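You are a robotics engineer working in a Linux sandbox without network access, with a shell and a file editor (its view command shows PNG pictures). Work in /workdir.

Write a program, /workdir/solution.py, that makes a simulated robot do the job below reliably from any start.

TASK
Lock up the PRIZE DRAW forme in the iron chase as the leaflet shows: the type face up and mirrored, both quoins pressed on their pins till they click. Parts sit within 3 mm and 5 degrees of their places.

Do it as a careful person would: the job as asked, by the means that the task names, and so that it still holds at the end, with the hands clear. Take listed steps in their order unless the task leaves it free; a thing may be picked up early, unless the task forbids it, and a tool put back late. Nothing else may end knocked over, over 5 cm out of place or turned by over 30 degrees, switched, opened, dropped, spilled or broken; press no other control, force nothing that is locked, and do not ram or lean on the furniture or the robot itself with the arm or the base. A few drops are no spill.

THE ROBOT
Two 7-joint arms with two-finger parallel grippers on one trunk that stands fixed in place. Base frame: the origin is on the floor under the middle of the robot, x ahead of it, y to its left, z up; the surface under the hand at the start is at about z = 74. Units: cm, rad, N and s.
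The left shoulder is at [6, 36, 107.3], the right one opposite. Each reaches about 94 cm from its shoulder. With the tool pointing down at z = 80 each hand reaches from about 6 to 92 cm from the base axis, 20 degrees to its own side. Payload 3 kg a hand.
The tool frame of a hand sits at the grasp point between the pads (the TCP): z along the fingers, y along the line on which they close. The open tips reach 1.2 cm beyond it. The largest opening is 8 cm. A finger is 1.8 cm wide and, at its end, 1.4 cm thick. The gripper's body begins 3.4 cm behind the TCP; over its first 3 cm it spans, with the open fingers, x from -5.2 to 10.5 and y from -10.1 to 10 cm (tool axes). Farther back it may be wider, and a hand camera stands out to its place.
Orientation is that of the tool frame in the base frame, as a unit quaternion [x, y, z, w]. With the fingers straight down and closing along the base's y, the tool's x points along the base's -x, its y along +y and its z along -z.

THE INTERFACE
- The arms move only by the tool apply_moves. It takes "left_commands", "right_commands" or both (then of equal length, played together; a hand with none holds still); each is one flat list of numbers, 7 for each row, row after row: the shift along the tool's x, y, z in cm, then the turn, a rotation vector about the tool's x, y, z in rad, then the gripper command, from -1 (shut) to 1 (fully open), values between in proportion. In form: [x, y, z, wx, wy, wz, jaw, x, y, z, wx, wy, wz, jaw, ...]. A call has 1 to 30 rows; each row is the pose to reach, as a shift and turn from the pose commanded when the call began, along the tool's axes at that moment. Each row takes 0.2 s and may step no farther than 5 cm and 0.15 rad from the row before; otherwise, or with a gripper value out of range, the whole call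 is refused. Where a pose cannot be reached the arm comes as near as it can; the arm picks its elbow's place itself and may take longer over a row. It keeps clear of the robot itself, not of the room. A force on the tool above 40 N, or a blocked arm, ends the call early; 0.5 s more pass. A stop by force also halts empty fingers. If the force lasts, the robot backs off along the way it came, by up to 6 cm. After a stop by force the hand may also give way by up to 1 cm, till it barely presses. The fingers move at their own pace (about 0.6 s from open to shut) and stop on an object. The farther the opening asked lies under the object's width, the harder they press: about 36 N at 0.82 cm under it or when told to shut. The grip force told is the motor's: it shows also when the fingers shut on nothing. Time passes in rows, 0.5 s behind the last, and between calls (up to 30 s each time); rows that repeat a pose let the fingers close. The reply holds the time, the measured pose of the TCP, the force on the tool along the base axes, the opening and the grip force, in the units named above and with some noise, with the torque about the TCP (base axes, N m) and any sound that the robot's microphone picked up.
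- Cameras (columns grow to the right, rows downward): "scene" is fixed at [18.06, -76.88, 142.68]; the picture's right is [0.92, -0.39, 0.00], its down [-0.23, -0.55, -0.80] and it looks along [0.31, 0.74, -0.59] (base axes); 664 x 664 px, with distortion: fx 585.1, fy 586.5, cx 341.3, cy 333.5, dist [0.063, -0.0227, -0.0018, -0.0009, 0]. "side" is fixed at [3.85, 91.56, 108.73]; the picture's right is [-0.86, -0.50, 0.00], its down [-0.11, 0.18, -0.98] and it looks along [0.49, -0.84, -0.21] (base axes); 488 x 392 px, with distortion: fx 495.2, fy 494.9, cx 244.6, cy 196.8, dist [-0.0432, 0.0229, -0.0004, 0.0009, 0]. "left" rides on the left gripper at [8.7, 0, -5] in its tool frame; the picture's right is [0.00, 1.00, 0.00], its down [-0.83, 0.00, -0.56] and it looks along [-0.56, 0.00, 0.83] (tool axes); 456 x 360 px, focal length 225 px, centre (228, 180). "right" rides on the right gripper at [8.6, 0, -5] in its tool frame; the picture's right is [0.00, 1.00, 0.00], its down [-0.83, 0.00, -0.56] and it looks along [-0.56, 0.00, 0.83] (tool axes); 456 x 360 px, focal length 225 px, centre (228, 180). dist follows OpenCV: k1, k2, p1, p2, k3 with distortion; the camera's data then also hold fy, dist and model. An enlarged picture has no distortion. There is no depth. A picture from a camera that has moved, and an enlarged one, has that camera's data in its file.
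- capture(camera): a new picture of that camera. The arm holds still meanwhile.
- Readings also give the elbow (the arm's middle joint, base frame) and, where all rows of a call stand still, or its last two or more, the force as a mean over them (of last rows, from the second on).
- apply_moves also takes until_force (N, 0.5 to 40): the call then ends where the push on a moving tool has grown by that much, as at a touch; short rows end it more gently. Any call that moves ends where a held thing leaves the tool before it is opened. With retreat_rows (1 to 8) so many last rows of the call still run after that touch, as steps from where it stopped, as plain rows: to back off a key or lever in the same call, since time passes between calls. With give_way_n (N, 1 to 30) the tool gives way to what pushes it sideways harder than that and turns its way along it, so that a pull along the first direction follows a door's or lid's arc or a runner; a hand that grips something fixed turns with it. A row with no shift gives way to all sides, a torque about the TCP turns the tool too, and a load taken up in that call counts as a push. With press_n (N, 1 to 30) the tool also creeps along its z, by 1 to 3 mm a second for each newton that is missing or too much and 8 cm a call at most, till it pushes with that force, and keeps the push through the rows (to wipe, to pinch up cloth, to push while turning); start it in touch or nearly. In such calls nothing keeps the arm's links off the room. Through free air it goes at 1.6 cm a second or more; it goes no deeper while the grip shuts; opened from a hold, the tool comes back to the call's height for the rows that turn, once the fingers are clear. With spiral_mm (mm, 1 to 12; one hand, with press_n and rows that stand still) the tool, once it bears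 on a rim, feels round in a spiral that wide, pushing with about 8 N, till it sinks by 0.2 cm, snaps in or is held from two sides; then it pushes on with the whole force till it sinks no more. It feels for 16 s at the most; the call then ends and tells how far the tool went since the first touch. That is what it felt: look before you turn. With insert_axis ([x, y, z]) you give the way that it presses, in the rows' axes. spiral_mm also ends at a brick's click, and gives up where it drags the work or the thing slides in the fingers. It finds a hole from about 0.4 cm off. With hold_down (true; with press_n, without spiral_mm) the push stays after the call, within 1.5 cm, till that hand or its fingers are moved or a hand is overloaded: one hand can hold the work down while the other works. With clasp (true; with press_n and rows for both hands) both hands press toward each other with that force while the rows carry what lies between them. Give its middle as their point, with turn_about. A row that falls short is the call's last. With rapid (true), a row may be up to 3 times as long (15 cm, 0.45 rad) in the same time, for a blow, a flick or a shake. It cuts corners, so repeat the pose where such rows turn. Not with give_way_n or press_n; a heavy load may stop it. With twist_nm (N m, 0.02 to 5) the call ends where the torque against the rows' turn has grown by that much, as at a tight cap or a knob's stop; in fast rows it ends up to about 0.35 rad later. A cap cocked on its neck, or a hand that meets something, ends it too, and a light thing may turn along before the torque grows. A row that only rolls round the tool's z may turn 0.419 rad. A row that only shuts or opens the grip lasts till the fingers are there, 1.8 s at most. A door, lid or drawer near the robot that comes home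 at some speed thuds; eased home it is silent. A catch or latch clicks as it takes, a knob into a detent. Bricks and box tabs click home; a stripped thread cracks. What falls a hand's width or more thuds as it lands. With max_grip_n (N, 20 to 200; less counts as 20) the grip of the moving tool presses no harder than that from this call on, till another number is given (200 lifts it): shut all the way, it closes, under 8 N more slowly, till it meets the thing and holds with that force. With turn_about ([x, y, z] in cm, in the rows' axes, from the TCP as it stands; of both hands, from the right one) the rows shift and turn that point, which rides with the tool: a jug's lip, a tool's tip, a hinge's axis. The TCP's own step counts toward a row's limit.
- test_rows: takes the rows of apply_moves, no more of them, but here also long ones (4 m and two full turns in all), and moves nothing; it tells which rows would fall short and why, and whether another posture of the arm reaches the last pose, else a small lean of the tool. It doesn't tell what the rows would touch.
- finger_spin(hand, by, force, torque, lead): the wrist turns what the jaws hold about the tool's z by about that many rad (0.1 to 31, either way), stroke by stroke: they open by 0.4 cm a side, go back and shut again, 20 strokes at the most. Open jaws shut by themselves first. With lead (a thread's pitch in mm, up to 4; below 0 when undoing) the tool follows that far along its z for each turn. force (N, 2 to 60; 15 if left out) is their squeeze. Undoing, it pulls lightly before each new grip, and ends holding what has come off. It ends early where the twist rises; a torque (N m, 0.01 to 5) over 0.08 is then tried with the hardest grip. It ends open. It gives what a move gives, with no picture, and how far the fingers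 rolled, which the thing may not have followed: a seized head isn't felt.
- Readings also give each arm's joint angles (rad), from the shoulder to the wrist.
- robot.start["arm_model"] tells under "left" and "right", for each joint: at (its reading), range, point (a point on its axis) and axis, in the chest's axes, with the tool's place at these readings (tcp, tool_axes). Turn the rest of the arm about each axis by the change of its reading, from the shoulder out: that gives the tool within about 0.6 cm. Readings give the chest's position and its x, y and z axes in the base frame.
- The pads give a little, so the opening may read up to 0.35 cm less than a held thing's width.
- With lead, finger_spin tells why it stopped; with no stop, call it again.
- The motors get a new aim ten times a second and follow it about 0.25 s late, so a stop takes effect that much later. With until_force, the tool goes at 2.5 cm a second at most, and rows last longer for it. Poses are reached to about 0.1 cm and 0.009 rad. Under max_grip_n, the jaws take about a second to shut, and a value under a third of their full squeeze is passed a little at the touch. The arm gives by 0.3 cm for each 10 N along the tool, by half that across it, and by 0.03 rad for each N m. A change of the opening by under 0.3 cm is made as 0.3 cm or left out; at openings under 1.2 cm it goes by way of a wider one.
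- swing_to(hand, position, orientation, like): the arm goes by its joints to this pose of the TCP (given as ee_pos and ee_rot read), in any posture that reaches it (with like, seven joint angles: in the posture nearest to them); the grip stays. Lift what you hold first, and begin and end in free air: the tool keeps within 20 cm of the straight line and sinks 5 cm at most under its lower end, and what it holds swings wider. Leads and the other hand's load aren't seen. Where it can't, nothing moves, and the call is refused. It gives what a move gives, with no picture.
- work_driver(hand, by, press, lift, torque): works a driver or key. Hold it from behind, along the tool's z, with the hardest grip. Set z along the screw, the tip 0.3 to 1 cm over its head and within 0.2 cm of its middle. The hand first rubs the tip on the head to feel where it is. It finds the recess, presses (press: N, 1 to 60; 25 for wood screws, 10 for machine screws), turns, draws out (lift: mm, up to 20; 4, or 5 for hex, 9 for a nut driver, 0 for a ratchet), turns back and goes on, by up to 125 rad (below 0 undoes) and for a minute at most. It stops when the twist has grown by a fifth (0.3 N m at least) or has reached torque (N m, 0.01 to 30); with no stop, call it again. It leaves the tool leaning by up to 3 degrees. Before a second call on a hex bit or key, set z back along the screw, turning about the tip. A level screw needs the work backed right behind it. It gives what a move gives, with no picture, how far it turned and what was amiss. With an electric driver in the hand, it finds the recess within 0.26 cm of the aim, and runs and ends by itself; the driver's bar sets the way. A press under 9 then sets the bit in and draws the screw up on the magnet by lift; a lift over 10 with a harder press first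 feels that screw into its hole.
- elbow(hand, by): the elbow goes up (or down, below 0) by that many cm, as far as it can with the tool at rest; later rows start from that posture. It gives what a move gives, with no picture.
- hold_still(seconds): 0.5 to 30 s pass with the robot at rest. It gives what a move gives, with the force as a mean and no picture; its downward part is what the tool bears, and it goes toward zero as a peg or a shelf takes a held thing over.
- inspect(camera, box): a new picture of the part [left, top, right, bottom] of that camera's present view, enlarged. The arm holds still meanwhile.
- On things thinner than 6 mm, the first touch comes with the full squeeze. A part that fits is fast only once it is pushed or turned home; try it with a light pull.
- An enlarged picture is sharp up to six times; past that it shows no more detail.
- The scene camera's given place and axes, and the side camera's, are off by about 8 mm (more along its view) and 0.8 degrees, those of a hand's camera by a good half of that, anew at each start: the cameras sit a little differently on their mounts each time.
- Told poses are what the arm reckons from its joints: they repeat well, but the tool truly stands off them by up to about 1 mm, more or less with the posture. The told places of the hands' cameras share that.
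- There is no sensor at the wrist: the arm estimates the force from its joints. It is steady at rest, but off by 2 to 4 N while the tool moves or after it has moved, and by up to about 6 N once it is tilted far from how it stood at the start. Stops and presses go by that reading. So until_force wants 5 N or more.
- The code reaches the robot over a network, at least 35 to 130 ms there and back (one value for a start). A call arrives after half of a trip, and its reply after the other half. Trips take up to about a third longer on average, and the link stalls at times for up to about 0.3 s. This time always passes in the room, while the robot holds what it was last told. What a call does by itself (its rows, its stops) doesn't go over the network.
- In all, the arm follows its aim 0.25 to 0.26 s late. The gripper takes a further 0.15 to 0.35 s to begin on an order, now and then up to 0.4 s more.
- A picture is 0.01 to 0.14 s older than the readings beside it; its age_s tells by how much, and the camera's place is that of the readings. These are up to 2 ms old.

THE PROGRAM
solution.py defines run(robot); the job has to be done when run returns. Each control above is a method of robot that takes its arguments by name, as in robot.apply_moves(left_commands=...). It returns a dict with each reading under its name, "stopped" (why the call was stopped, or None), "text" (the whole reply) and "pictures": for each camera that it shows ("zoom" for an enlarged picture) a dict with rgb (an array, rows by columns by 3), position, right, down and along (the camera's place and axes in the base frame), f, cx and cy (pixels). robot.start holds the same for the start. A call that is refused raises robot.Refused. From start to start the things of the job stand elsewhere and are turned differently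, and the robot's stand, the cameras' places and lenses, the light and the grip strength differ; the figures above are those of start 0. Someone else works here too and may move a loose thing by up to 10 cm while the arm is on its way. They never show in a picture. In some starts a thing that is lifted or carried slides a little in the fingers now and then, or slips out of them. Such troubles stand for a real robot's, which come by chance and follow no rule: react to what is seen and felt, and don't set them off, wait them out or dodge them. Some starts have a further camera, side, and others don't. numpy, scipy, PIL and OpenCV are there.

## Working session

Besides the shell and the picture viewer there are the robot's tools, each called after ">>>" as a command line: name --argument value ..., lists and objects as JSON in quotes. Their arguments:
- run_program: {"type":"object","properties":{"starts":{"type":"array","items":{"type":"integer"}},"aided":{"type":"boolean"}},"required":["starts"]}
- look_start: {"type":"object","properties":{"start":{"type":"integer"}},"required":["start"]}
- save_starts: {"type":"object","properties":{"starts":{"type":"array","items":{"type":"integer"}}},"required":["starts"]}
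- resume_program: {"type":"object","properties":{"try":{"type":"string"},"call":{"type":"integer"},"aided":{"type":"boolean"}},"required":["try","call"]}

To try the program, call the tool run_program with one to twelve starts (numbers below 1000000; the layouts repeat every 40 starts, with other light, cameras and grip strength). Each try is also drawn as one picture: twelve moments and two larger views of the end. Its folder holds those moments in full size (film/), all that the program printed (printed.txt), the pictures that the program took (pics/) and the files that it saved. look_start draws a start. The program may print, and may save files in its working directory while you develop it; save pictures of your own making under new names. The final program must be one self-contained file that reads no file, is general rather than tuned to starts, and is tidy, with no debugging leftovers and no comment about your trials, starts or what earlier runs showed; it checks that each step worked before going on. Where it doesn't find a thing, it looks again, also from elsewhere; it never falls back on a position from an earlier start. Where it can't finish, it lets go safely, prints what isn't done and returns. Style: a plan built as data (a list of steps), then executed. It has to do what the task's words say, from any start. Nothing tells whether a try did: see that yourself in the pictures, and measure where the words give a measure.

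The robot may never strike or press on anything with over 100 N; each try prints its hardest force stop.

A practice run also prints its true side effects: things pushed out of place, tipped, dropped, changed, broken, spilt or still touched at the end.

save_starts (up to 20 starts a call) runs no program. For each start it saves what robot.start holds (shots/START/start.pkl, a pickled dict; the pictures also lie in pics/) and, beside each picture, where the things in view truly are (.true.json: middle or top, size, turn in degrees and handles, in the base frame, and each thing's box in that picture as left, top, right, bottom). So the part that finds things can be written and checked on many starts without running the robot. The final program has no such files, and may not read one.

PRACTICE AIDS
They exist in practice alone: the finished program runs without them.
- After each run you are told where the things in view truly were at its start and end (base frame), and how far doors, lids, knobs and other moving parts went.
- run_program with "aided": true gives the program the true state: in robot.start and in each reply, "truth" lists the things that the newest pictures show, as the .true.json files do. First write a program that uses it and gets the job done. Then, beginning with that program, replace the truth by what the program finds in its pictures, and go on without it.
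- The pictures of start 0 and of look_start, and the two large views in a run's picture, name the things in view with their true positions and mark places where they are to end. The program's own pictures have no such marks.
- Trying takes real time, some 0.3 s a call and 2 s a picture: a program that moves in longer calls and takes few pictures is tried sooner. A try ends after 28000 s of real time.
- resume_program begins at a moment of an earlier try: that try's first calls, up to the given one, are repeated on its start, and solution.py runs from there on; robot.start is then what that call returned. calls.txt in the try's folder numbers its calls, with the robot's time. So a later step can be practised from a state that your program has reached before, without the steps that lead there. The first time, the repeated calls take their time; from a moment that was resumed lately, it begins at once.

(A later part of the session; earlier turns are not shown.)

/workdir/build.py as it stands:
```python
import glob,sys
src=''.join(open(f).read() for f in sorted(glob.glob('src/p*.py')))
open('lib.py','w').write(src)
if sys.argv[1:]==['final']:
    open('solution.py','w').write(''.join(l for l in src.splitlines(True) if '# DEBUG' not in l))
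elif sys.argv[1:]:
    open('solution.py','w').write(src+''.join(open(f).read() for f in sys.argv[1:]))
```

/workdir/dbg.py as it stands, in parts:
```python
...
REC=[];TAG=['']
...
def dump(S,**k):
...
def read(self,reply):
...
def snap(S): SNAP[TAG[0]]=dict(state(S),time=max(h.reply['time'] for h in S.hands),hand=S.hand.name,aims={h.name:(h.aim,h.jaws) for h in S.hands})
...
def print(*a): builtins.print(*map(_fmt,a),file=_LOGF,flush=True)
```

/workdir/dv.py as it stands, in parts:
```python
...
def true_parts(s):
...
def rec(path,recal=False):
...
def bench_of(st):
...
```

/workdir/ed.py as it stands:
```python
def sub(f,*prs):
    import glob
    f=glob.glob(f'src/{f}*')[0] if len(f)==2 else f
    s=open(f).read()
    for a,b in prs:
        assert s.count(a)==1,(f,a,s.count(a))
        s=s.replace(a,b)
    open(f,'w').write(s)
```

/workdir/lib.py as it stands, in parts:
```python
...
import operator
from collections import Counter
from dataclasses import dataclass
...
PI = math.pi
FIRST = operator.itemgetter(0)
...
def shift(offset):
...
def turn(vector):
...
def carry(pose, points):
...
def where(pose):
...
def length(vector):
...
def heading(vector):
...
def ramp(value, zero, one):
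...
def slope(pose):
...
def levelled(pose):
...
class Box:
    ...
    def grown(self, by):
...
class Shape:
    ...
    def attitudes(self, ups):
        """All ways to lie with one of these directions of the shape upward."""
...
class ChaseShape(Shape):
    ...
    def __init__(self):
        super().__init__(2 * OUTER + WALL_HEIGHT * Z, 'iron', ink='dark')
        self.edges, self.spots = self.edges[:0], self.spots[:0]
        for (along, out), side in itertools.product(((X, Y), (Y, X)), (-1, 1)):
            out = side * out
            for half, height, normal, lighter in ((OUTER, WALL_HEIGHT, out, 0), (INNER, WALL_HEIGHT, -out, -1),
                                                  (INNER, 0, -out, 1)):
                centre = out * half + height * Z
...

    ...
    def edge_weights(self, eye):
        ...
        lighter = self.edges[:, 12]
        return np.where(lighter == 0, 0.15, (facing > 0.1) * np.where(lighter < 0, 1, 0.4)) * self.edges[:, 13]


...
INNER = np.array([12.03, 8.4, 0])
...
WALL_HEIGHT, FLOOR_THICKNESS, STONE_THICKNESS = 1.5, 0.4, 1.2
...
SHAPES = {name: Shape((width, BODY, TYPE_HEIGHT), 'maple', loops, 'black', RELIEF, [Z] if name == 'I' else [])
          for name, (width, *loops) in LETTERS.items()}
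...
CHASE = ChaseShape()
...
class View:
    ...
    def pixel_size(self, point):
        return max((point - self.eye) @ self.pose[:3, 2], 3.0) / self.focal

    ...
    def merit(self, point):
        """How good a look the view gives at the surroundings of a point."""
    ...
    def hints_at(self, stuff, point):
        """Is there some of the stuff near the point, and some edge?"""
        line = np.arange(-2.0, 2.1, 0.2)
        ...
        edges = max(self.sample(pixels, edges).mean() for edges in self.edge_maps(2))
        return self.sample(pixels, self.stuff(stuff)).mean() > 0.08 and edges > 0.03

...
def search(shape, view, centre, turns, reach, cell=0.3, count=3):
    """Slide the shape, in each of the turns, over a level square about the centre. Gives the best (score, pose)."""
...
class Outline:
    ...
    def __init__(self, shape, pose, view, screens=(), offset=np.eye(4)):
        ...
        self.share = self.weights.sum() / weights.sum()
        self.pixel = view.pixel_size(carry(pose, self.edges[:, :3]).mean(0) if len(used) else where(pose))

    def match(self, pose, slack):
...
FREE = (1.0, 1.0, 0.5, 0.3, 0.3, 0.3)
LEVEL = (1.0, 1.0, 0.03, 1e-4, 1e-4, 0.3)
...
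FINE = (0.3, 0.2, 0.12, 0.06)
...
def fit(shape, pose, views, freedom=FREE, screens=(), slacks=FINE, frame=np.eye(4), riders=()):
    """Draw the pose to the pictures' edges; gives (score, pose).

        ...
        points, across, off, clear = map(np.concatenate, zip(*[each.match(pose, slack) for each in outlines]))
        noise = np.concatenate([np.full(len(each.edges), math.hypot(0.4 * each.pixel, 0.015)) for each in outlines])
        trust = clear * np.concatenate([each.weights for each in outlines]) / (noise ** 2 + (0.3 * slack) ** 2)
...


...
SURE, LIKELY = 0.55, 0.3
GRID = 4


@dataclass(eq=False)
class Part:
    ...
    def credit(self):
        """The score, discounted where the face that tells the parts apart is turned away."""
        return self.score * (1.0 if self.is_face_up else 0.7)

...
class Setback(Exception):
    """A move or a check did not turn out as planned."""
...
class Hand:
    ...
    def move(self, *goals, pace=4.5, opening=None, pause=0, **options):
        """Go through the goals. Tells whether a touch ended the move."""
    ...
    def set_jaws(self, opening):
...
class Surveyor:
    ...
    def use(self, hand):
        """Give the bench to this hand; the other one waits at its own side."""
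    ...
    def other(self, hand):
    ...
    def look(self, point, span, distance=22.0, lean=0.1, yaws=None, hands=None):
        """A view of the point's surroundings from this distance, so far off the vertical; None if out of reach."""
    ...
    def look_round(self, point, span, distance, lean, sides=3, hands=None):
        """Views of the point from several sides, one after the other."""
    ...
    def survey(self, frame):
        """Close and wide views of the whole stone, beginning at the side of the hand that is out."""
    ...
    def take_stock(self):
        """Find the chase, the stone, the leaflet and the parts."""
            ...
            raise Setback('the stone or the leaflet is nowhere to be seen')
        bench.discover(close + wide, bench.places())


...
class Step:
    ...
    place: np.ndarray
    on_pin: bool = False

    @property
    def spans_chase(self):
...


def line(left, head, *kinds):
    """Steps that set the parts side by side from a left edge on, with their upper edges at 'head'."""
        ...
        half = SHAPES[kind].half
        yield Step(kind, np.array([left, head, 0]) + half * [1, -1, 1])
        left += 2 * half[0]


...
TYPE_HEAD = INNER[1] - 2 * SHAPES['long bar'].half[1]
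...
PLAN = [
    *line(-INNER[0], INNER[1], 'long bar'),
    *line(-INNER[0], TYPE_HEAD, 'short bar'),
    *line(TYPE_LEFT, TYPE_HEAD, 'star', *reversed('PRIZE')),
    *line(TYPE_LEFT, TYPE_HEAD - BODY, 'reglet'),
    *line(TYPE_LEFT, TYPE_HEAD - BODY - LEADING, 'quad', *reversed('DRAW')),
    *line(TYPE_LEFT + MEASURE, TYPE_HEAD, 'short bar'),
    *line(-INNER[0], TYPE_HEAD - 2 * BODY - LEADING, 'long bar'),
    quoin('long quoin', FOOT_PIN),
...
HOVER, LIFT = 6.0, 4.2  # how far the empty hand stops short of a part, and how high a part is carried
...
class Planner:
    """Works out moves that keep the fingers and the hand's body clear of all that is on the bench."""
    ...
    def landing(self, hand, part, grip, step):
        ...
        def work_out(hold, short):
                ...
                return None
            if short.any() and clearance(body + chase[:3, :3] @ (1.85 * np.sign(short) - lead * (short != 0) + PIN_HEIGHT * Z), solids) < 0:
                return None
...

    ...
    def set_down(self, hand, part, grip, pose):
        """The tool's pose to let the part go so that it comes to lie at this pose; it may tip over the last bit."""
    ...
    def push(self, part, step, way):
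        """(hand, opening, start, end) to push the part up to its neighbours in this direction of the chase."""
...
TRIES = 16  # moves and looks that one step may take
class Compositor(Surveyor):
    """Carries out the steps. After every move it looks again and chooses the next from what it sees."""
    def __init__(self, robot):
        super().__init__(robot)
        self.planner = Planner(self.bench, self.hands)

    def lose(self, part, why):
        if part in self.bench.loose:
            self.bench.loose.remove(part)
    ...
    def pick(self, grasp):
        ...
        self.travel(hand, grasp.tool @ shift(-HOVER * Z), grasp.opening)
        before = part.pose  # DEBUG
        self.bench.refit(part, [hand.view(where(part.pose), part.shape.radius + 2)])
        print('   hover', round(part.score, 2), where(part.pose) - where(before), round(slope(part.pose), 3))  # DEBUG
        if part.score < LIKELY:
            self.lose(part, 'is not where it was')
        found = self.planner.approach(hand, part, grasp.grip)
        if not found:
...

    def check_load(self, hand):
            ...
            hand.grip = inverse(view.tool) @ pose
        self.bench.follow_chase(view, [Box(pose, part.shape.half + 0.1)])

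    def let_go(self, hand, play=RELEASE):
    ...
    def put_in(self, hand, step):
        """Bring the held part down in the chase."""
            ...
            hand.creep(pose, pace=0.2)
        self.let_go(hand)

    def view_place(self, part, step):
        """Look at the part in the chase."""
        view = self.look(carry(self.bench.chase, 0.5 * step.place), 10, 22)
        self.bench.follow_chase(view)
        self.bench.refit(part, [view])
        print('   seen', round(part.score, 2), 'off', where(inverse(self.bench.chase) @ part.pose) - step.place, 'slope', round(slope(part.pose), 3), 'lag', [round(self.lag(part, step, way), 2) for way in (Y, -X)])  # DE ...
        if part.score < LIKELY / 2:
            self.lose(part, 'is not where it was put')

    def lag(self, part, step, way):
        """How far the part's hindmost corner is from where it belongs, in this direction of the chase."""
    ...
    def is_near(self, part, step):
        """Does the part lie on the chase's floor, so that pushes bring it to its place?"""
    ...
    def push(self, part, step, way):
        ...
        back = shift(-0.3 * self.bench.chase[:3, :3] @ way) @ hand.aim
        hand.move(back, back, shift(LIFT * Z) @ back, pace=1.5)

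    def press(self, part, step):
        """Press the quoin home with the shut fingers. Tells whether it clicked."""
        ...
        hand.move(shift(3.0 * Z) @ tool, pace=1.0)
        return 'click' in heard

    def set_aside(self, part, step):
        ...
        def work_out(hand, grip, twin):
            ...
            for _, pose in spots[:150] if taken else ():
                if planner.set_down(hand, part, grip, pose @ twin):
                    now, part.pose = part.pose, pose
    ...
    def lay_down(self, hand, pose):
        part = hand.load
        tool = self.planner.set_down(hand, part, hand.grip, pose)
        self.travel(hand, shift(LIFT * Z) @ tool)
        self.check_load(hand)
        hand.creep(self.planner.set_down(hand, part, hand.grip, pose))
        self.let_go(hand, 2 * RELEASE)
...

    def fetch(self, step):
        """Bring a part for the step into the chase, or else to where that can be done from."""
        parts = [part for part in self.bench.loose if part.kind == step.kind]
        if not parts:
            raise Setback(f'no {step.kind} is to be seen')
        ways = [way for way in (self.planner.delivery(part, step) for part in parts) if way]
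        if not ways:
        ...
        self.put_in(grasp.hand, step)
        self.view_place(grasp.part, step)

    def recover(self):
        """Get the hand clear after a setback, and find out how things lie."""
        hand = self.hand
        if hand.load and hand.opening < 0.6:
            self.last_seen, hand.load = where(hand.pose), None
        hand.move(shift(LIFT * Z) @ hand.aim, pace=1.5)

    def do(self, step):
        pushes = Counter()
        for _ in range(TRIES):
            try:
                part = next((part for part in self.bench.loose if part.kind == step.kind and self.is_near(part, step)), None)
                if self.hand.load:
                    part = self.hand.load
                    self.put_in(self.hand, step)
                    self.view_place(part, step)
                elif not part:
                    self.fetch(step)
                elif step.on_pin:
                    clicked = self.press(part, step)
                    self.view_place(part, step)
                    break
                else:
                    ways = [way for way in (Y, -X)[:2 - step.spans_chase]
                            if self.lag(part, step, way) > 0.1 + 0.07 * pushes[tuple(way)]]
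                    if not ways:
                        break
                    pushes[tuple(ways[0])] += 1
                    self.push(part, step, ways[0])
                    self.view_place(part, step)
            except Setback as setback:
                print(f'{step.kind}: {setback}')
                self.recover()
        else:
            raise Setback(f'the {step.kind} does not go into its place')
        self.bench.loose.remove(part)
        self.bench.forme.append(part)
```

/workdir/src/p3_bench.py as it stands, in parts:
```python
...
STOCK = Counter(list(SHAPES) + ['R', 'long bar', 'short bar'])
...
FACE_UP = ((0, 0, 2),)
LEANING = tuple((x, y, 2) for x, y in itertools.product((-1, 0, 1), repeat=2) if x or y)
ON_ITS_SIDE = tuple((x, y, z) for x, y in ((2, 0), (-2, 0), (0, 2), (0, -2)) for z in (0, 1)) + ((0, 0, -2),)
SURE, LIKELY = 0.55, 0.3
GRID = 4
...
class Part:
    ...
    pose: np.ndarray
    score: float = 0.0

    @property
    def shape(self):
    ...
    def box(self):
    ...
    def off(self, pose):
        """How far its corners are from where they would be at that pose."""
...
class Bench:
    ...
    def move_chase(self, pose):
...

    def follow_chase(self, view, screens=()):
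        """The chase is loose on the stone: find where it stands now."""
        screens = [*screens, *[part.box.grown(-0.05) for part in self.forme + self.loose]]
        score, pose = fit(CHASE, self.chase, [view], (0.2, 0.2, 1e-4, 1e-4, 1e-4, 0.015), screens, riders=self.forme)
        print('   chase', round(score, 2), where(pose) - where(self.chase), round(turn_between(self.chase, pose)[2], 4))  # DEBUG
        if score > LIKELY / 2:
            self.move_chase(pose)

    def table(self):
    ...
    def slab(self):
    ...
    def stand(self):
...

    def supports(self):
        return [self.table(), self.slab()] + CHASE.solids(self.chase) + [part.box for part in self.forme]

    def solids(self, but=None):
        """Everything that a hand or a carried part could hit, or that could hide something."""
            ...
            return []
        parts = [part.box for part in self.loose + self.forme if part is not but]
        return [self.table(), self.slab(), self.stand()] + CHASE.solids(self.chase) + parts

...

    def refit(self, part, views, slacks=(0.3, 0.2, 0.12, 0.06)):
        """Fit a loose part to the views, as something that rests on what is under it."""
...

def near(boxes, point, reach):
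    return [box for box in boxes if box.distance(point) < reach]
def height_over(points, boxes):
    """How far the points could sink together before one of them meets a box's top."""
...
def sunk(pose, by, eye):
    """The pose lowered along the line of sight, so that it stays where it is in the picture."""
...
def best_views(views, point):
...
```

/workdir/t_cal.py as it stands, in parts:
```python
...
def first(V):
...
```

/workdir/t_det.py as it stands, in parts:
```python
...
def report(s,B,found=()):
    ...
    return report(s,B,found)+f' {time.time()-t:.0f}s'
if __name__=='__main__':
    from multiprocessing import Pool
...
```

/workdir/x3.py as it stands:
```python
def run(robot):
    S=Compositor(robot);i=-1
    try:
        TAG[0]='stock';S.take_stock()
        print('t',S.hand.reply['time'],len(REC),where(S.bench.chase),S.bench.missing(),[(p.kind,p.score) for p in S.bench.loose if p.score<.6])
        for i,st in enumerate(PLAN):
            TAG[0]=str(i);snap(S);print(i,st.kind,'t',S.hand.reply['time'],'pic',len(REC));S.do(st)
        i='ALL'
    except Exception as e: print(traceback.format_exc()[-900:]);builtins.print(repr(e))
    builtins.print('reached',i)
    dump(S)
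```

View /workdir/v/a.png

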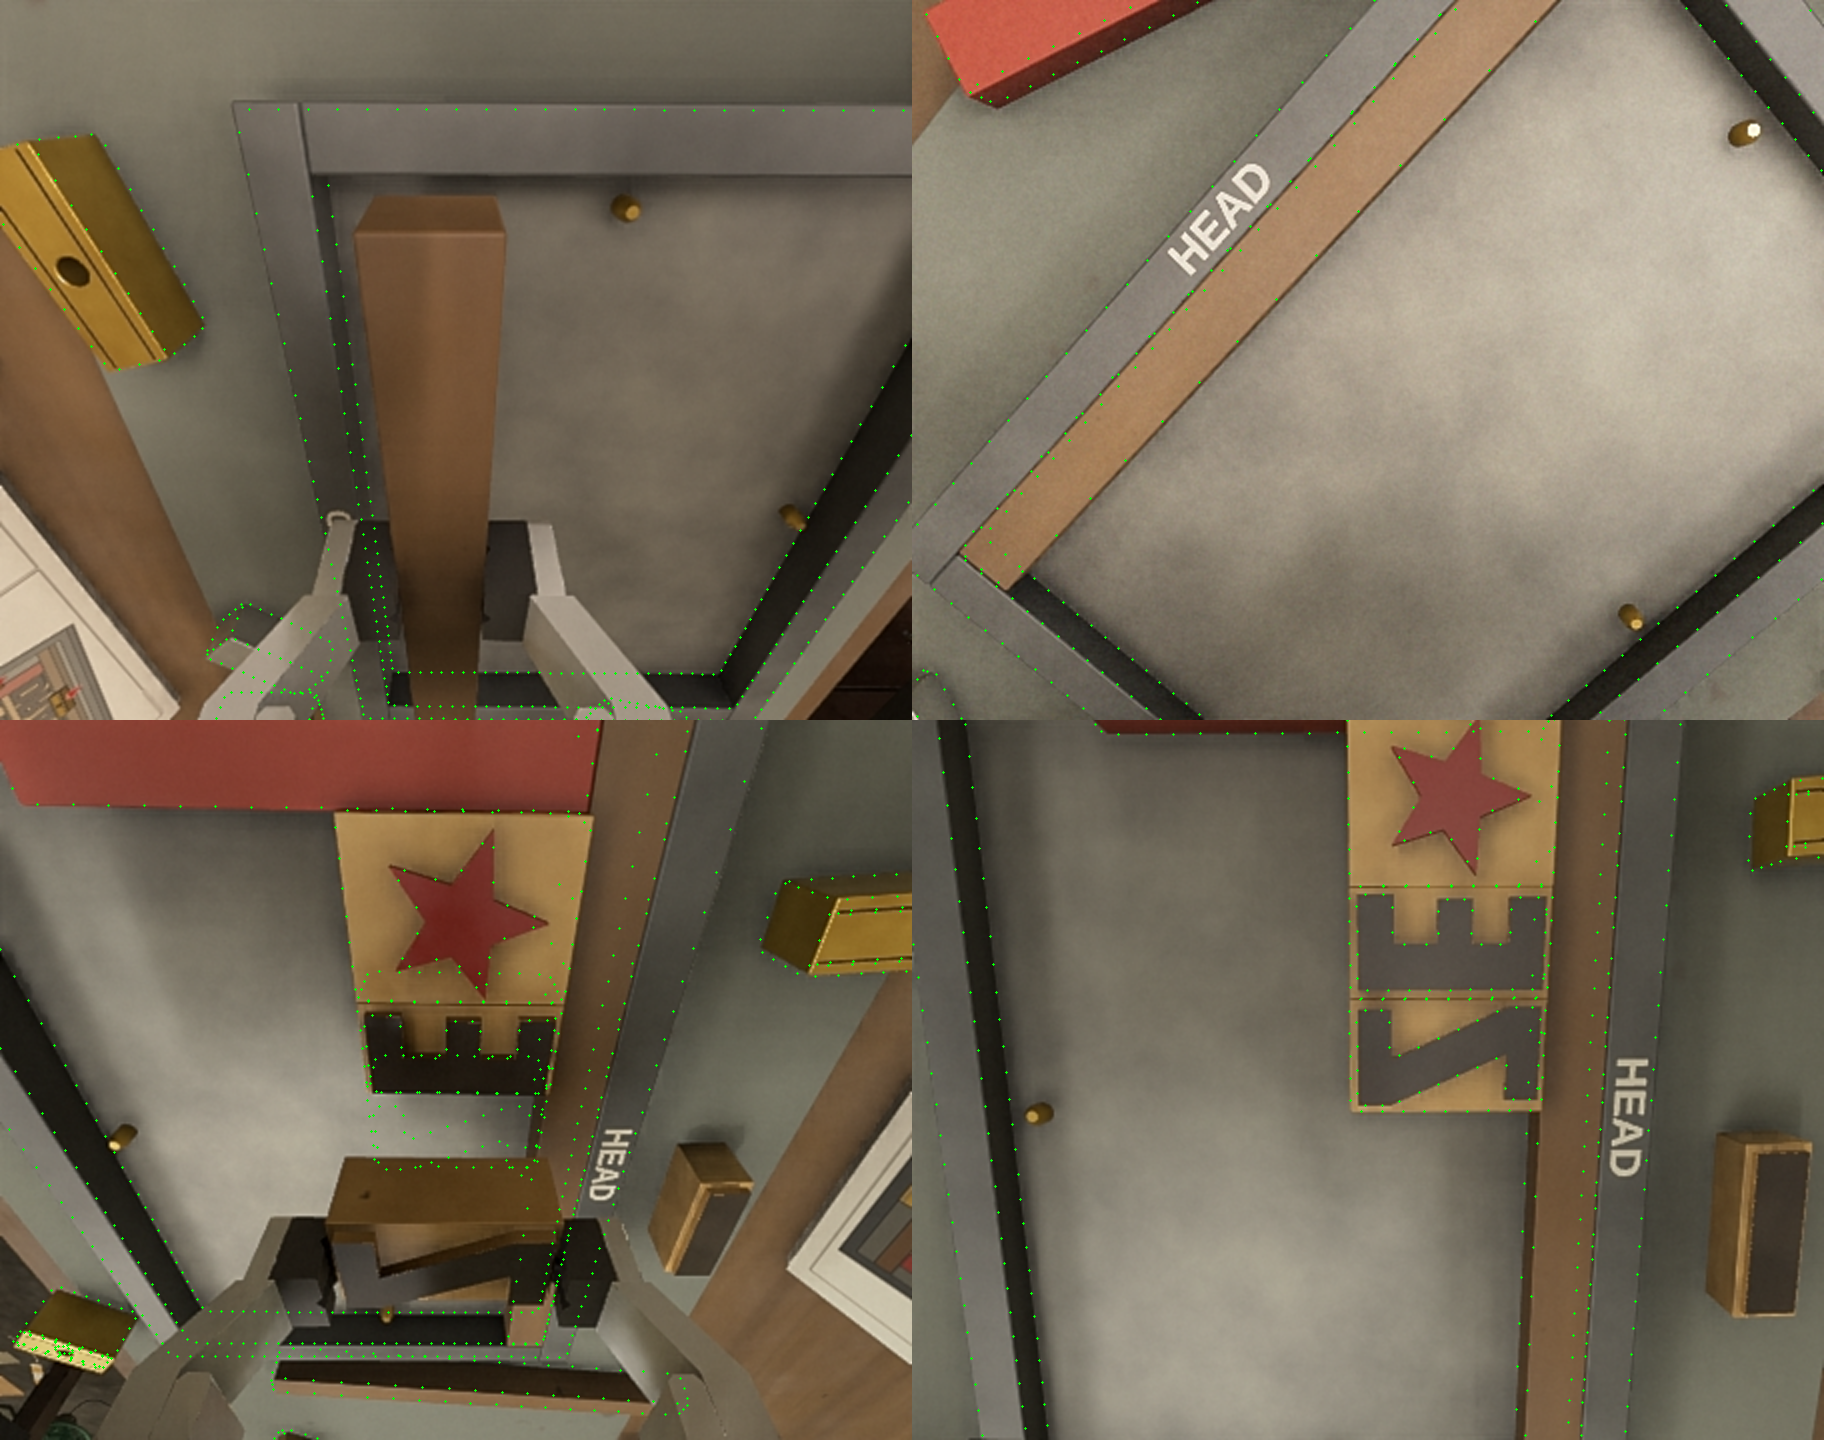

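```bash
cd /workdir && python - <<'E'
from ed import sub
sub('p1',("""                                                  (INNER, 0, -out, 1)):""","""                                                  (INNER, WALL_HEIGHT, -out, 0), (INNER, 0, -out, 1)):"""),
("""        return np.where(lighter == 0, 0.15, (facing > 0.1) * np.where(lighter < 0, 1, 0.4)) * self.edges[:, 13]""",
"""        rim = np.where(facing < 0, 0.3, 0.15 * ((self.edges[:, :3] * self.edges[:, 9:12]).sum(1) > 0))
        return np.where(lighter == 0, rim, (facing > 0.1) * np.where(lighter < 0, 1, 0.4)) * self.edges[:, 13]"""))
sub('p2',("""        return max((point - self.eye) @ self.pose[:3, 2], 3.0) / self.focal""","""        return np.maximum((point - self.eye) @ self.pose[:3, 2], 3.0) / self.focal"""),
("""        self.pixel = view.pixel_size(carry(pose, self.edges[:, :3]).mean(0) if len(used) else where(pose))
""","""        pixels = view.pixel_size(carry(pose, self.edges[:, :3]))
        self.pixel, self.noise = pixels.sum() / max(1, len(used)), np.hypot(0.4 * pixels, 0.015)
"""),
("np.concatenate([np.full(len(each.edges), math.hypot(0.4 * each.pixel, 0.015)) for each in outlines])","np.concatenate([each.noise for each in outlines])"),
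(".mean() > 0.08 and",".mean() > 0.03 and"))
sub('p6',("PIN_HEIGHT * Z), solids) < 0:","PIN_HEIGHT * Z), solids) < -0.05:"))
s=open('src/p3_bench.py').read()
a=s.index("    def refit(self");b=s.index("def near(")
s=s[:a]+'''    def refit(self, part, views, slacks=FINE):
        """Fit a part to the views: as one that lies flat on what is under it, unless it plainly leans."""
        shape, reach = part.shape, part.shape.radius + 3
        supports = [box.grown([-0.2, -0.2, 0]) for box in near(self.supports(part), where(part.pose), reach)]
        others = near([other.box for other in self.loose if other is not part], where(part.pose), reach)
        screens = [box.grown([0.1, 0.1, -0.08]) for box in supports] + [box.grown(0.15) for box in others]

        def lying_flat(pose):
            level = levelled(pose)
            points = carry(level, shape.skin)
            gap = height_over(points, supports)
            is_borne = height_over(np.r_[level[:2, 3], points[:, 2].min()][None], supports) < gap + 0.1
            if slope(pose) < 0.2 and abs(gap) < 0.7 and is_borne:
                return fit(shape, sunk(level, gap, views[0].eye), views, LEVEL, screens, slacks)
            return 0.0, pose

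        fits = [lying_flat(part.pose)]
        if fits[0][0] < 0.75:
            score, pose = fit(shape, part.pose, views, FREE, screens, slacks)
            afloat = abs(height_over(carry(pose, shape.skin), supports))
            fits += [lying_flat(pose), (score * ramp(afloat, 2.0, 0.3) * (0.7 + 0.3 * ramp(slope(pose), 0.05, 0.25)), pose)]
        (part.score, part.pose), part.views = max(fits, key=FIRST), views
        return part

    def guesses(self, kind, views, places, ups):
        """The likeliest ways for a part of this kind to lie near the places, each of which comes with a view."""
        shape, hits, tried = SHAPES[kind], [], []
        for place, view in places:
            if view.hints_at(shape.stuff, place):
                hits += [(*hit, view) for hit in search(shape, view, place, shape.attitudes(ups), GRID / 2)]
        for hint, pose, view in sorted(hits, key=lambda hit: -hit[0]):
            if hint < 0.45 or len(tried) == 10:
                break
            gap = height_over(carry(pose, shape.skin), self.supports())
            part = Part(kind, sunk(pose, np.clip(gap, -3, 3), view.eye))
            if self.has_room_for(part) and all(part.off(other) > 0.4 for other in tried):
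                tried.append(part.pose)
                yield self.refit(part, best_views(views, where(part.pose)))

    def discover(self, views, places):
        """Add the missing parts that the views plainly show near these places. Gives all guesses, the best first."""
        found = []
        places = [(place, view) for place in places for view in best_views(views, place)[:1] if view.merit(place)]
        for ups in (FACE_UP, LEANING, ON_ITS_SIDE):
            taken = [self.stand()] + [part.box for part in self.loose + self.forme]
            places = [(place, view) for place, view in places if not near(taken, place, 0.3)]
            found += [part for kind in self.missing() for part in self.guesses(kind, views, places, ups)]
            found.sort(key=lambda part: -part.credit)
            for part in found:
                if part.credit > SURE and part.is_face_up and part.kind in self.missing() and self.has_room_for(part):
                    self.loose.append(part)
        return found

    def recognise(self, views, place):
        """Add the part that these close views show at the place, whatever its kind and whichever way up."""
        found, places = [], [(place, view) for view in views]
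        for kinds in (self.missing(), STOCK - Counter(part.kind for part in self.forme)):
            for ups in (FACE_UP, LEANING, ON_ITS_SIDE):
                if all(part.credit < 0.7 for part in found):
                    found += [part for kind in kinds for part in self.guesses(kind, views, places, ups)]
        part = max(found, key=lambda part: part.credit + 0.08 * (part.kind in self.missing()), default=None)
        print('   recognise', place, *([part.kind, part.score, part.is_face_up, slope(part.pose)] if part else []))  # DEBUG
        if part and part.score > (LIKELY + SURE) / 2:
            if part.kind not in self.missing():
                namesakes = [other for other in self.loose if other.kind == part.kind]
                self.loose.remove(min(namesakes, key=lambda other: other.score))
            self.loose.append(part)

    def has_room_for(self, part):
        return not any(map(part.clashes, self.loose + self.forme))

    def missing(self):
        return STOCK - Counter(part.kind for part in self.loose + self.forme)

    def places(self):
        """A grid over the stone and round it, at the height of a part's middle."""
        return carry(self.stone, [(x, y, 0.7) for x in range(-53, 46, GRID) for y in range(-18, 28, GRID)])


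'''+s[b:]
open('src/p3_bench.py','w').write(s)
sub('p3',("    score: float = 0.0\n","    score: float = 0.0\n    views: tuple = ()\n"),
("""    def supports(self):
        return [self.table(), self.slab()] + CHASE.solids(self.chase) + [part.box for part in self.forme]""",
"""    def supports(self, but=None):
        forme = [part.box for part in self.forme if part is not but]
        return [self.table(), self.slab()] + CHASE.solids(self.chase) + forme"""),
("""        parts = [part.box for part in self.loose + self.forme if part is not but]
        return [self.table(), self.slab(), self.stand()] + CHASE.solids(self.chase) + parts""",
"""        return self.supports(but) + [self.stand()] + [part.box for part in self.loose if part is not but]"""),
("(0.2, 0.2, 1e-4, 1e-4, 1e-4, 0.015)","(0.2, 0.2, 0.05, 1e-4, 1e-4, 0.015)"),
("self.move_chase(pose)","self.move_chase(sunk(pose, pose[2, 3] - self.chase[2, 3], where(pose) + view.eye - point))"),
("def follow_chase(self, view, screens=()):","def follow_chase(self, view, point, screens=()):"),
("find where it stands now.","find where it stands now, best of all near the point."))
sub('p5',("        bench.discover(close + wide, bench.places())\n","""        self.identify(close + wide, bench.places())

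    def examine(self, point, span):
        \"\"\"Find out from close by what lies at the point.\"\"\"
        hand = min(self.hands, key=lambda hand: length(hand.shoulder - point) + 8 * hand.is_parked)
        views = list(self.look_round(point, span, 14 + span, 0.6, hands=[self.use(hand)]))
        if len(views) < 2:
            views += filter(None, [self.look(point, span, hands=[hand])])
        self.bench.recognise(views, point)

    def identify(self, views, places):
        \"\"\"Account for the missing parts that the views show near these places.\"\"\"
        examined = []
        for part in self.bench.discover(views, places):
            point = where(part.pose)
            if self.bench.missing() and self.bench.has_room_for(part) and part.score > 0.1 and len(examined) < 8:
                if all(length(point - other) > 2.5 for other in examined):
                    examined.append(point)
                    self.examine(point, part.shape.radius + 2.5)

    def hunt(self, point):
        \"\"\"Look for what is missing: round the point where it was seen last, then all over the bench.\"\"\"
        bench = self.bench
        view = self.look(np.r_[point[:2], bench.stone[2, 3] + 1], 15, 30, 0.0)
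        if view:
            self.identify([view, self.hand.view()], [place for place in bench.places() if length((place - point)[:2]) < 15])
        if bench.missing():
            self.identify(sum(self.survey(bench.stone), []), bench.places())
"""))
sub('p7',("self.bench.follow_chase(view, [Box","self.bench.follow_chase(view, where(pose) - 3 * Z, [Box"),
("self.bench.follow_chase(view)","self.bench.follow_chase(view, where(part.pose))"),
("if planner.set_down(hand, part, grip, pose @ twin):","if planner.set_down(hand, part, grip, pose @ twin) is not None:"))
E
cat > t_det2.py <<'E'
from dv import *
from t_det import report
import io,contextlib
def one(path):
    with contextlib.redirect_stdout(io.StringIO()): V,B,R=rec(path,path<'012')
    s=int(path.split('start')[1])
    if 'snap' in R and '0' in R['snap']: B=bench_of(R['snap']['0'])
    B.loose=[];B.stone[2,3]=B.chase[2,3]-.4
    V=[v for v in V if v.tag=='stock'];k=max(i for i,v in enumerate(V[:24]) if v.focal>500)
    t=time.time();found=B.discover(V[k+1:k+16],B.places())
    sus=[]
    for p in found:
        if B.missing() and B.has_room_for(p) and p.score>.1 and all(length(where(p.pose)-where(q.pose))>2.5 for q in sus): sus.append(p)
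    return report(s%40,B,found)+f' {time.time()-t:.0f}s {dict(B.missing())} '+' '.join(f'{p.kind}{p.score:.2f}@{p.pose[0,3]:.0f},{p.pose[1,3]:.0f}' for p in sus[:6])
if __name__=='__main__':
    from multiprocessing import Pool
    cv2.setNumThreads(1)
    for r in Pool(2).imap(one,[f.split('/')[1] for a in sys.argv[1:] for f in sorted(glob.glob(f'runs/{a}*/R.pkl'))]): print(r,flush=True)
E
python build.py dbg.py x3.py; python t_det2.py 010 012
```

```text
multiprocessing.pool.RemoteTraceback: 
"""
Traceback (most recent call last):
  File "/workdir/t_det2.py", line 9, in one
    V=[v for v in V if v.tag=='stock'];k=max(i for i,v in enumerate(V[:24]) if v.focal>500)
                                         ~~~^^^^^^^^^^^^^^^^^^^^^^^^^^^^^^^^^^^^^^^^^^^^^^^
ValueError: max() iterable argument is empty
"""

The above exception was the direct cause of the following exception:

Traceback (most recent call last):
  File "/workdir/t_det2.py", line 18, in <module>
    for r in Pool(2).imap(one,[f.split('/')[1] for a in sys.argv[1:] for f in sorted(glob.glob(f'runs/{a}*/R.pkl'))]): print(r,flush=True)
             ~~~~~~~~~~~~^^^^^^^^^^^^^^^^^^^^^^^^^^^^^^^^^^^^^^^^^^^^^^^^^^^^^^^^^^^^^^^^^^^^^^^^^^^^^^^^^^^^^^^^^^^^
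ValueError: max() iterable argument is empty
```

```bash
cd /workdir && python - <<'E'
from ed import sub
sub('t_det2.py',("k=max(i for i,v in enumerate(V[:24]) if v.focal>500)","k=max(i for i in range(1,24) if length(V[i].eye-V[i-1].eye)<.3 and V[i].focal>1.3*V[0].focal)"),
("    with contextlib","    if path in('010_start12','010_start16'): return ''\n    with contextlib"))
E
python t_det2.py 010 012
```

```text
10 ok13 [0.6  0.65] ['A(0) MISSED 0.53', 'W(0) MISSED 0.52', 'reglet(90) MISSED 0.73'] extra ['long quoin 0.59'] 47s {'A': 1, 'W': 1, 'reglet': 1, 'short quoin': 1} short quoin0.78@54,-17 reglet0.54@44,1 A0.53@47,53 W0.52@65,41 quad0.35@85,19 reglet0.31@45,1

14 ok12 [0.62 0.73] ['P(0) MISSED 0.52', 'R(90) MISSED 0.59', 'R(23) MISSED 0.55', 'quad(90) MISSED 0.38'] extra ['long quoin 0.71'] 37s {'P': 1, 'R': 2, 'quad': 1, 'short quoin': 1} R0.55@74,54 P0.52@77,47 short quoin0.47@66,-26 R0.59@43,28 quad0.39@80,8 quad0.37@81,-4

3 ok12 [0.58 0.76] ['R(0) MISSED 0.46', 'E(0) MISSED 0.46', 'long bar(0)->long bar 0.60 e0.75 t0 y0', 'long bar(90)->long bar 0.67 e0.15 t0 y1'] extra ['short quoin 0.56'] 27s {'R': 1, 'E': 1, 'long quoin': 1} long quoin0.85@39,17 E0.46@41,28 R0.46@41,41 quad0.21@64,24 quad0.18@61,27 R0.17@39,16
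13 ok16 [0.58 0.7 ] [] extra ['short quoin 0.61', 'long quoin 0.60'] 26s {} 
18 ok14 [0.56 0.65] ['I(0) MISSED 0.52', 'star(20)->star 0.72 e0.46 t19 y0'] extra [] 22s {'I': 1, 'long quoin': 1, 'short quoin': 1} long quoin0.86@74,-10 I0.52@51,30 short quoin0.45@52,-23 long bar0.35@89,-40 quad0.32@82,16 short quoin0.24@75,-8
2 ok15 [0.59 0.68] ['I(0) MISSED 0.54'] extra ['long quoin 0.65', 'short quoin 0.62'] 24s {'I': 1} I0.54@36,5 quad0.37@71,9 quad0.28@31,3 long bar0.25@67,27 R0.21@31,45 I0.20@64,36
4 ok16 [0.57 0.68] [] extra ['short quoin 0.57'] 21s {'long quoin': 1} long quoin0.72@64,-6 quad0.39@75,6 long bar0.22@45,-39 long quoin0.27@63,-4 I0.16@66,28 reglet0.13@33,53
6 ok16 [0.56 0.67] [] extra ['long quoin 0.62'] 19s {'short quoin': 1} short quoin0.53@46,-8 quad0.40@81,20 quad0.31@71,1 long bar0.21@55,-39 long bar0.17@89,-40 I0.15@69,15
```

```bash
cd /workdir && python - <<'E'
from ed import sub
sub('p3',("        others = near([other.box for other in self.loose if other is not part], where(part.pose), reach)","        others = near([self.stand()] + [each.box for each in self.loose if each is not part], where(part.pose), reach)"))
E
python build.py dbg.py x3.py; cat > t_rec.py <<'E'
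from dv import *
import io,contextlib
def one(s):
    with contextlib.redirect_stdout(io.StringIO()): V,B,R=rec(f'010_start{s}',True)
    B.stone[2,3]=B.chase[2,3]-.4;L=list(B.loose);out=[]
    for i,p in enumerate(L):
        vs=[v for v in V if v.tag==f'near {i}']
        if not vs or not('quoin' in p.kind or p.kind in('Z','reglet','long bar','quad','I') or not p.is_face_up or slope(p.pose)>.1): continue
        B.loose=[q for q in L if q is not p];t=time.time()
        F=[g for k in SHAPES if SHAPES[k].stuff==p.shape.stuff and SHAPES[k].is_bar==p.shape.is_bar for ups in(FACE_UP,LEANING,ON_ITS_SIDE) for g in B.guesses(k,vs,[(where(p.pose),v) for v in vs],ups)]
        F.sort(key=lambda q:-q.credit);U=[]
        for g in F:
            if all(g.kind!=u.kind or g.off(u.pose)>.8 for u in U): U.append(g)
        tr=[(n,tl,round(np.degrees(heading(P[:3,0])))) for n,P,tl in true_parts(s) if length(where(P)-where(p.pose))<1.5]
        out.append(f'{s} {tr} {len(vs)}v '+' | '.join(f'{g.kind} {g.score:.2f} t{np.degrees(np.arccos(np.clip(g.pose[2,2],-1,1))):.0f} y{np.degrees(heading(g.pose[:3,0])):.0f}' for g in U[:3])+f' {time.time()-t:.0f}s')
    return '\n'.join(out)
if __name__=='__main__':
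    from multiprocessing import Pool
    cv2.setNumThreads(1)
    for r in Pool(2).imap(one,[3,10,14]): print(r,flush=True)
E
python t_rec.py
```

```text
3 [('quad', 0, -90)] 3v quad 0.86 t0 y-90 | quad 0.27 t21 y91 | quad 0.22 t22 y-90 1s
3 [('reglet', 0, 0)] 2v reglet 0.81 t0 y-180 | reglet 0.53 t74 y0 | reglet 0.19 t33 y164 0s
3 [('long bar', 90, -91)] 3v long bar 0.73 t90 y89 | long bar 0.51 t0 y89 | long bar 0.51 t0 y89 2s
3 [('Z', 0, 178)] 3v Z 0.79 t0 y178 | Z 0.76 t0 y-2 | E 0.42 t0 y178 10s
3 [('I', 0, 44)] 3v I 0.82 t0 y44 | E 0.28 t0 y-136 | E 0.26 t0 y44 11s
3 [('long bar', 0, -177)] 3v long bar 0.69 t0 y3 | long bar 0.63 t90 y3 | long bar 0.04 t24 y168 1s
3 [] 3v short quoin 0.78 t0 y59 | short quoin 0.66 t180 y-121 | long quoin 0.34 t0 y148 2s
3 [] 2v long quoin 0.76 t90 y-85 | long quoin 0.70 t90 y95 | short quoin 0.45 t90 y177 2s
10 [('quad', 0, -123)] 3v quad 0.61 t0 y57 | quad 0.20 t35 y-36 | quad 0.19 t25 y49 1s
10 [('Z', 20, -136)] 3v Z 0.81 t19 y-136 | Z 0.78 t19 y44 | E 0.41 t22 y44 7s
10 [('I', 0, 134)] 3v I 0.64 t0 y135 | E 0.25 t0 y-46 | R 0.24 t0 y133 9s
10 [('R', 23, -59)] 3v R 0.83 t23 y-59 | R 0.55 t23 y121 | P 0.54 t23 y-58 6s
10 [('reglet', 90, -90)] 3v reglet 0.74 t90 y-90 | reglet 0.33 t35 y-90 | reglet 0.25 t7 y-92 1s
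10 [('E', 35, -170)] 3v E 0.85 t35 y-170 | Z 0.52 t35 y-171 | Z 0.51 t35 y10 7s
10 [('long bar', 0, -169)] 2v long bar 0.88 t0 y-170 | long bar 0.63 t90 y11 | long bar 0.47 t90 y10 0s
10 [('long bar', 0, 0)] 3v long bar 0.71 t0 y180 | long bar 0.47 t0 y180 | long bar 0.47 t0 y180 1s
10 [] 3v long quoin 0.77 t0 y-61 | short quoin 0.52 t0 y29 | long quoin 0.70 t180 y-61 1s
10 [] 2v short quoin 0.88 t0 y-26 | short quoin 0.88 t180 y-26 | long quoin 0.42 t0 y-116 1s
14 [('reglet', 0, 0)] 2v reglet 0.81 t0 y180 | reglet 0.49 t66 y-0 | reglet 0.13 t35 y161 0s
14 [('Z', 0, -91)] 3v Z 0.60 t0 y89 | Z 0.60 t0 y-91 | E 0.37 t0 y-92 12s
14 [('long bar', 0, 0)] 2v long bar 0.89 t0 y180 | long bar 0.58 t0 y-0 | long bar 0.69 t90 y-0 1s
14 [('long bar', 0, 0)] 3v long bar 0.86 t0 y180 | long bar 0.63 t0 y180 | long bar 0.57 t0 y-0 1s
14 [('R', 23, 100)] 3v R 0.76 t24 y101 | I 0.52 t26 y-79 | R 0.51 t24 y-79 7s
14 [] 3v long quoin 0.84 t0 y31 | long quoin 0.85 t180 y-149 | short quoin 0.58 t0 y121 1s
14 [('R', 90, -12)] 3v R 0.68 t90 y4 | R 0.65 t90 y-174 | D 0.61 t90 y-65 7s
14 [] 2v short quoin 0.90 t35 y4 | short quoin 0.49 t24 y179 | long quoin 0.32 t35 y95 1s
14 [] 3v quad 0.25 t42 y-29 | quad 0.18 t138 y-157 | quad 0.25 t67 y-90 1s
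```

```bash
cd /workdir && cat > t_z.py <<'E'
from dv import *
import io,contextlib
for path in ['010_start3','010_start10','010_start14','012_start6','012_start4','012_start13']:
    with contextlib.redirect_stdout(io.StringIO()): V,B,R=rec(path,path<'012')
    if 'snap' in R: B=bench_of(R['snap']['0'])
    B.stone[2,3]=B.chase[2,3]-.4
    p=[p for p in B.loose if p.kind=='Z'][0];T=[P for n,P,t in true_parts(int(path.split('start')[1])) if n=='Z'][0]
    P=p.pose if p.pose[:3,0]@T[:3,0]>0 else p.pose@turn(PI*Z)
    o=[]
    for v in V:
        if v.merit(where(P))>10:
            a,b=[B.refit(Part('Z',Q),[v]).score for Q in(P,P@turn(PI*Z)) if B.__setattr__('loose',[q for q in B.loose if q.kind!='Z']) is None]
            o.append(f'px{v.pixel_size(where(P)):.3f}:{a:.2f}{a-b:+.3f}')
    print(path,*o)
E
python t_z.py
```

```text
010_start3 px0.084:0.56+0.029 px0.084:0.75+0.027 px0.086:0.80+0.029 px0.078:0.74+0.024 px0.081:0.86+0.022 px0.041:0.49+0.001 px0.029:0.58+0.038 px0.029:0.94+0.040 px0.029:0.94+0.030 px0.038:0.91+0.014
010_start10 px0.083:0.66-0.000 px0.082:0.69+0.027 px0.029:0.82+0.004 px0.029:0.93+0.033 px0.029:0.86+0.028 px0.038:0.90+0.017
010_start14 px0.090:0.77+0.023 px0.095:0.68+0.009 px0.079:0.85+0.022 px0.034:0.88+0.011 px0.038:0.94+0.047 px0.029:0.88+0.041 px0.029:0.86+0.010 px0.029:0.90+0.030
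012_start6 px0.078:0.59+0.010 px0.029:0.93+0.027
012_start4 px0.081:0.65+0.018 px0.078:0.79+0.017
012_start13 px0.083:0.75+0.027 px0.081:0.65+0.019
```

```bash
cd /workdir && python - <<'E'
from ed import sub
sub('p3',("GRID = 4\n","GRID = 4\n# Turns after which a part looks nearly the same, but not quite.\nLOOKALIKES = {'Z': turn(PI * Z), 'long bar': turn(PI / 2 * X)}\n"),
("(1.0 if self.is_face_up else 0.7)","(1.0 if self.is_face_up or len(self.shape.twins) == 4 else 0.7)"),
("    def guesses(self","""    def second_guess(self, part, views):
        \"\"\"Give the part its lookalike pose if the views, one by one, speak for that. Tells whether they do.\"\"\"
        if part.kind not in LOOKALIKES:
            return False
        screens = [box.grown(-0.08) for box in near(self.solids(part), where(part.pose), part.shape.radius + 3)]
        poses = part.pose, part.pose @ LOOKALIKES[part.kind]
        scores = [sum(fit(part.shape, pose, [view], (0.3, 0.3, 0.1, 0.01, 0.01, 0.1), screens)[0]
                      / view.pixel_size(where(pose)) for view in views) for pose in poses]
        print('   lookalike', scores)  # DEBUG
        part.pose = poses[np.argmax(scores)]
        return scores[1] > scores[0]

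    def guesses(self"""),
("""self.has_room_for(part):
                    self.loose.append(part)""","""self.has_room_for(part):
                    self.second_guess(part, part.views)
                    self.loose.append(part)"""))
s=open('src/p7_work.py').read()
a=s.index("    def recover(self")
s=s[:a]+'''    def recover(self):
        """Get the hand clear after a setback."""
        hand = self.hand
        if hand.load:
            hand.set_jaws(0)
            if hand.opening < 0.6:
                self.last_seen, hand.load = where(hand.pose), None
        hand.move(shift(np.clip(self.bench.stone[2, 3] + 7.5 - hand.aim[2, 3], 0, 7) * Z) @ hand.aim, pace=1.5)

    def advance(self, step):
        """Make the one move that the step needs next, or else note it as done."""
        bench, count = self.bench, self.counts[step]
        parts = [part for part in bench.loose if part.kind == step.kind]
        part = next((part for part in parts if self.is_near(part, step)), None)
        if self.hand.load:
            self.put_in(self.hand, step)
        elif self.last_seen is not None or not parts:
            point, self.last_seen = self.last_seen, None
            self.hunt(where(bench.chase) if point is None else point)
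        elif not part:
            self.fetch(parts, step)
        elif step.on_pin:
            if self.press(part, step):
                self.accept(part, step)
        else:
            for name, way in (('head', Y), ('left', -X))[:2 - step.spans_chase]:
                if self.lag(part, step, way) > 0.17 + 0.06 * count[name] or (name == step.drive and not count[name]):
                    count[name] += 1
                    self.push(part, step, way)
                    return
            self.accept(part, step)

    def accept(self, part, step):
        self.bench.loose.remove(part)
        self.bench.forme.append(part)
        self.done[step] = part

    def carry_out(self, plan):
        while step := next((step for step in plan if step not in self.done), None):
            begin(self, step)  # DEBUG
            self.counts[step]['tries'] += 1
            if self.counts[step]['tries'] > TRIES:
                raise Setback(f'the {step.kind} does not go into its place')
            try:
                self.advance(step)
            except Setback as setback:
                print(f'{step.kind}: {setback}')
                self.recover()
'''
open('src/p7_work.py','w').write(s)
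sub('p7',("        self.planner = Planner(self.bench, self.hands)\n","        self.planner = Planner(self.bench, self.hands)\n        self.done, self.counts = {}, defaultdict(Counter)\n        self.last_seen = None\n"),
("""        self.bench.refit(part, [hand.view(where(part.pose), part.shape.radius + 2)])
""","""        view, earlier = hand.view(where(part.pose), part.shape.radius + 2), part.views
        self.bench.refit(part, [view])
"""),("before = part.pose  # DEBUG","before = part.pose"),
("""        if part.score < LIKELY:
            self.lose(part, 'is not where it was')
""","""        if part.score < (SURE if part.is_face_up else LIKELY):
            self.lose(part, 'is not where it was')
        views = [view, *earlier] if part.off(before) < 0.6 else [view]
        if slope(part.pose) > 0.01:
            self.bench.refit(part, views)
        if self.bench.second_guess(part, views):
            raise Setback(f'the {part.kind} lies another way round')
"""),
("""        self.let_go(hand)

""","""        part = hand.load
        self.let_go(hand)
        self.view_place(part, step)

"""),
("""        hand.move(back, back, shift(LIFT * Z) @ back, pace=1.5)
""","""        hand.move(back, back, shift(LIFT * Z) @ back, pace=1.5)
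        self.view_place(part, step)
"""),
("        return 'click' in heard","        self.view_place(part, step)\n        return 'click' in heard or self.counts[step]['tries'] > 3"),
("def fetch(self, step):","def fetch(self, parts, step):"),
("""        parts = [part for part in self.bench.loose if part.kind == step.kind]
        if not parts:
            raise Setback(f'no {step.kind} is to be seen')
""",""),("        self.view_place(grasp.part, step)\n",""),
("""        if part.score < LIKELY / 2:
            self.lose(part, 'is not where it was put')""","""        print('   forme', *[f'{p.kind[:2]}{fit(p.shape, p.pose, [view], LEVEL, [b.grown(-.08) for b in self.bench.solids(p)])[0]:.1f}' for p in self.bench.forme if view.merit(where(p.pose))])  # DEBUG
        if part.score < LIKELY / 2:
            self.lose(part, 'is not where it was put')"""))
sub('p1',("import Counter","import Counter, defaultdict"))
sub('p6',("    on_pin: bool = False\n","    on_pin: bool = False\n    drive: str = ''\n"),
("def line(left, head, *kinds):","def line(left, head, *kinds, drive=''):"),("half * [1, -1, 1])","half * [1, -1, 1], drive=drive)"),
("MEASURE, TYPE_HEAD, 'short bar')","MEASURE, TYPE_HEAD, 'short bar', drive='left')"),("LEADING, 'long bar')","LEADING, 'long bar', drive='head')"))
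E
cat > x3.py <<'E'
def begin(S,st):
    i=str(PLAN.index(st))
    if TAG[0]!=i: TAG[0]=i;snap(S);print(i,st.kind,'t',S.hand.reply['time'],'pic',len(REC))
def run(robot):
    S=Compositor(robot)
    try:
        TAG[0]='stock';S.take_stock()
        print('t',S.hand.reply['time'],len(REC),where(S.bench.chase),S.bench.missing(),[(p.kind,p.score) for p in S.bench.loose if p.score<.6])
        S.carry_out(PLAN)
    except Exception as e: print(traceback.format_exc()[-900:]);builtins.print(repr(e))
    builtins.print('done',len(S.done))
    dump(S)
E
python build.py dbg.py x3.py; python -m pyflakes lib.py 2>/dev/null; python -c "import lib"
```

```text
(no output)
```

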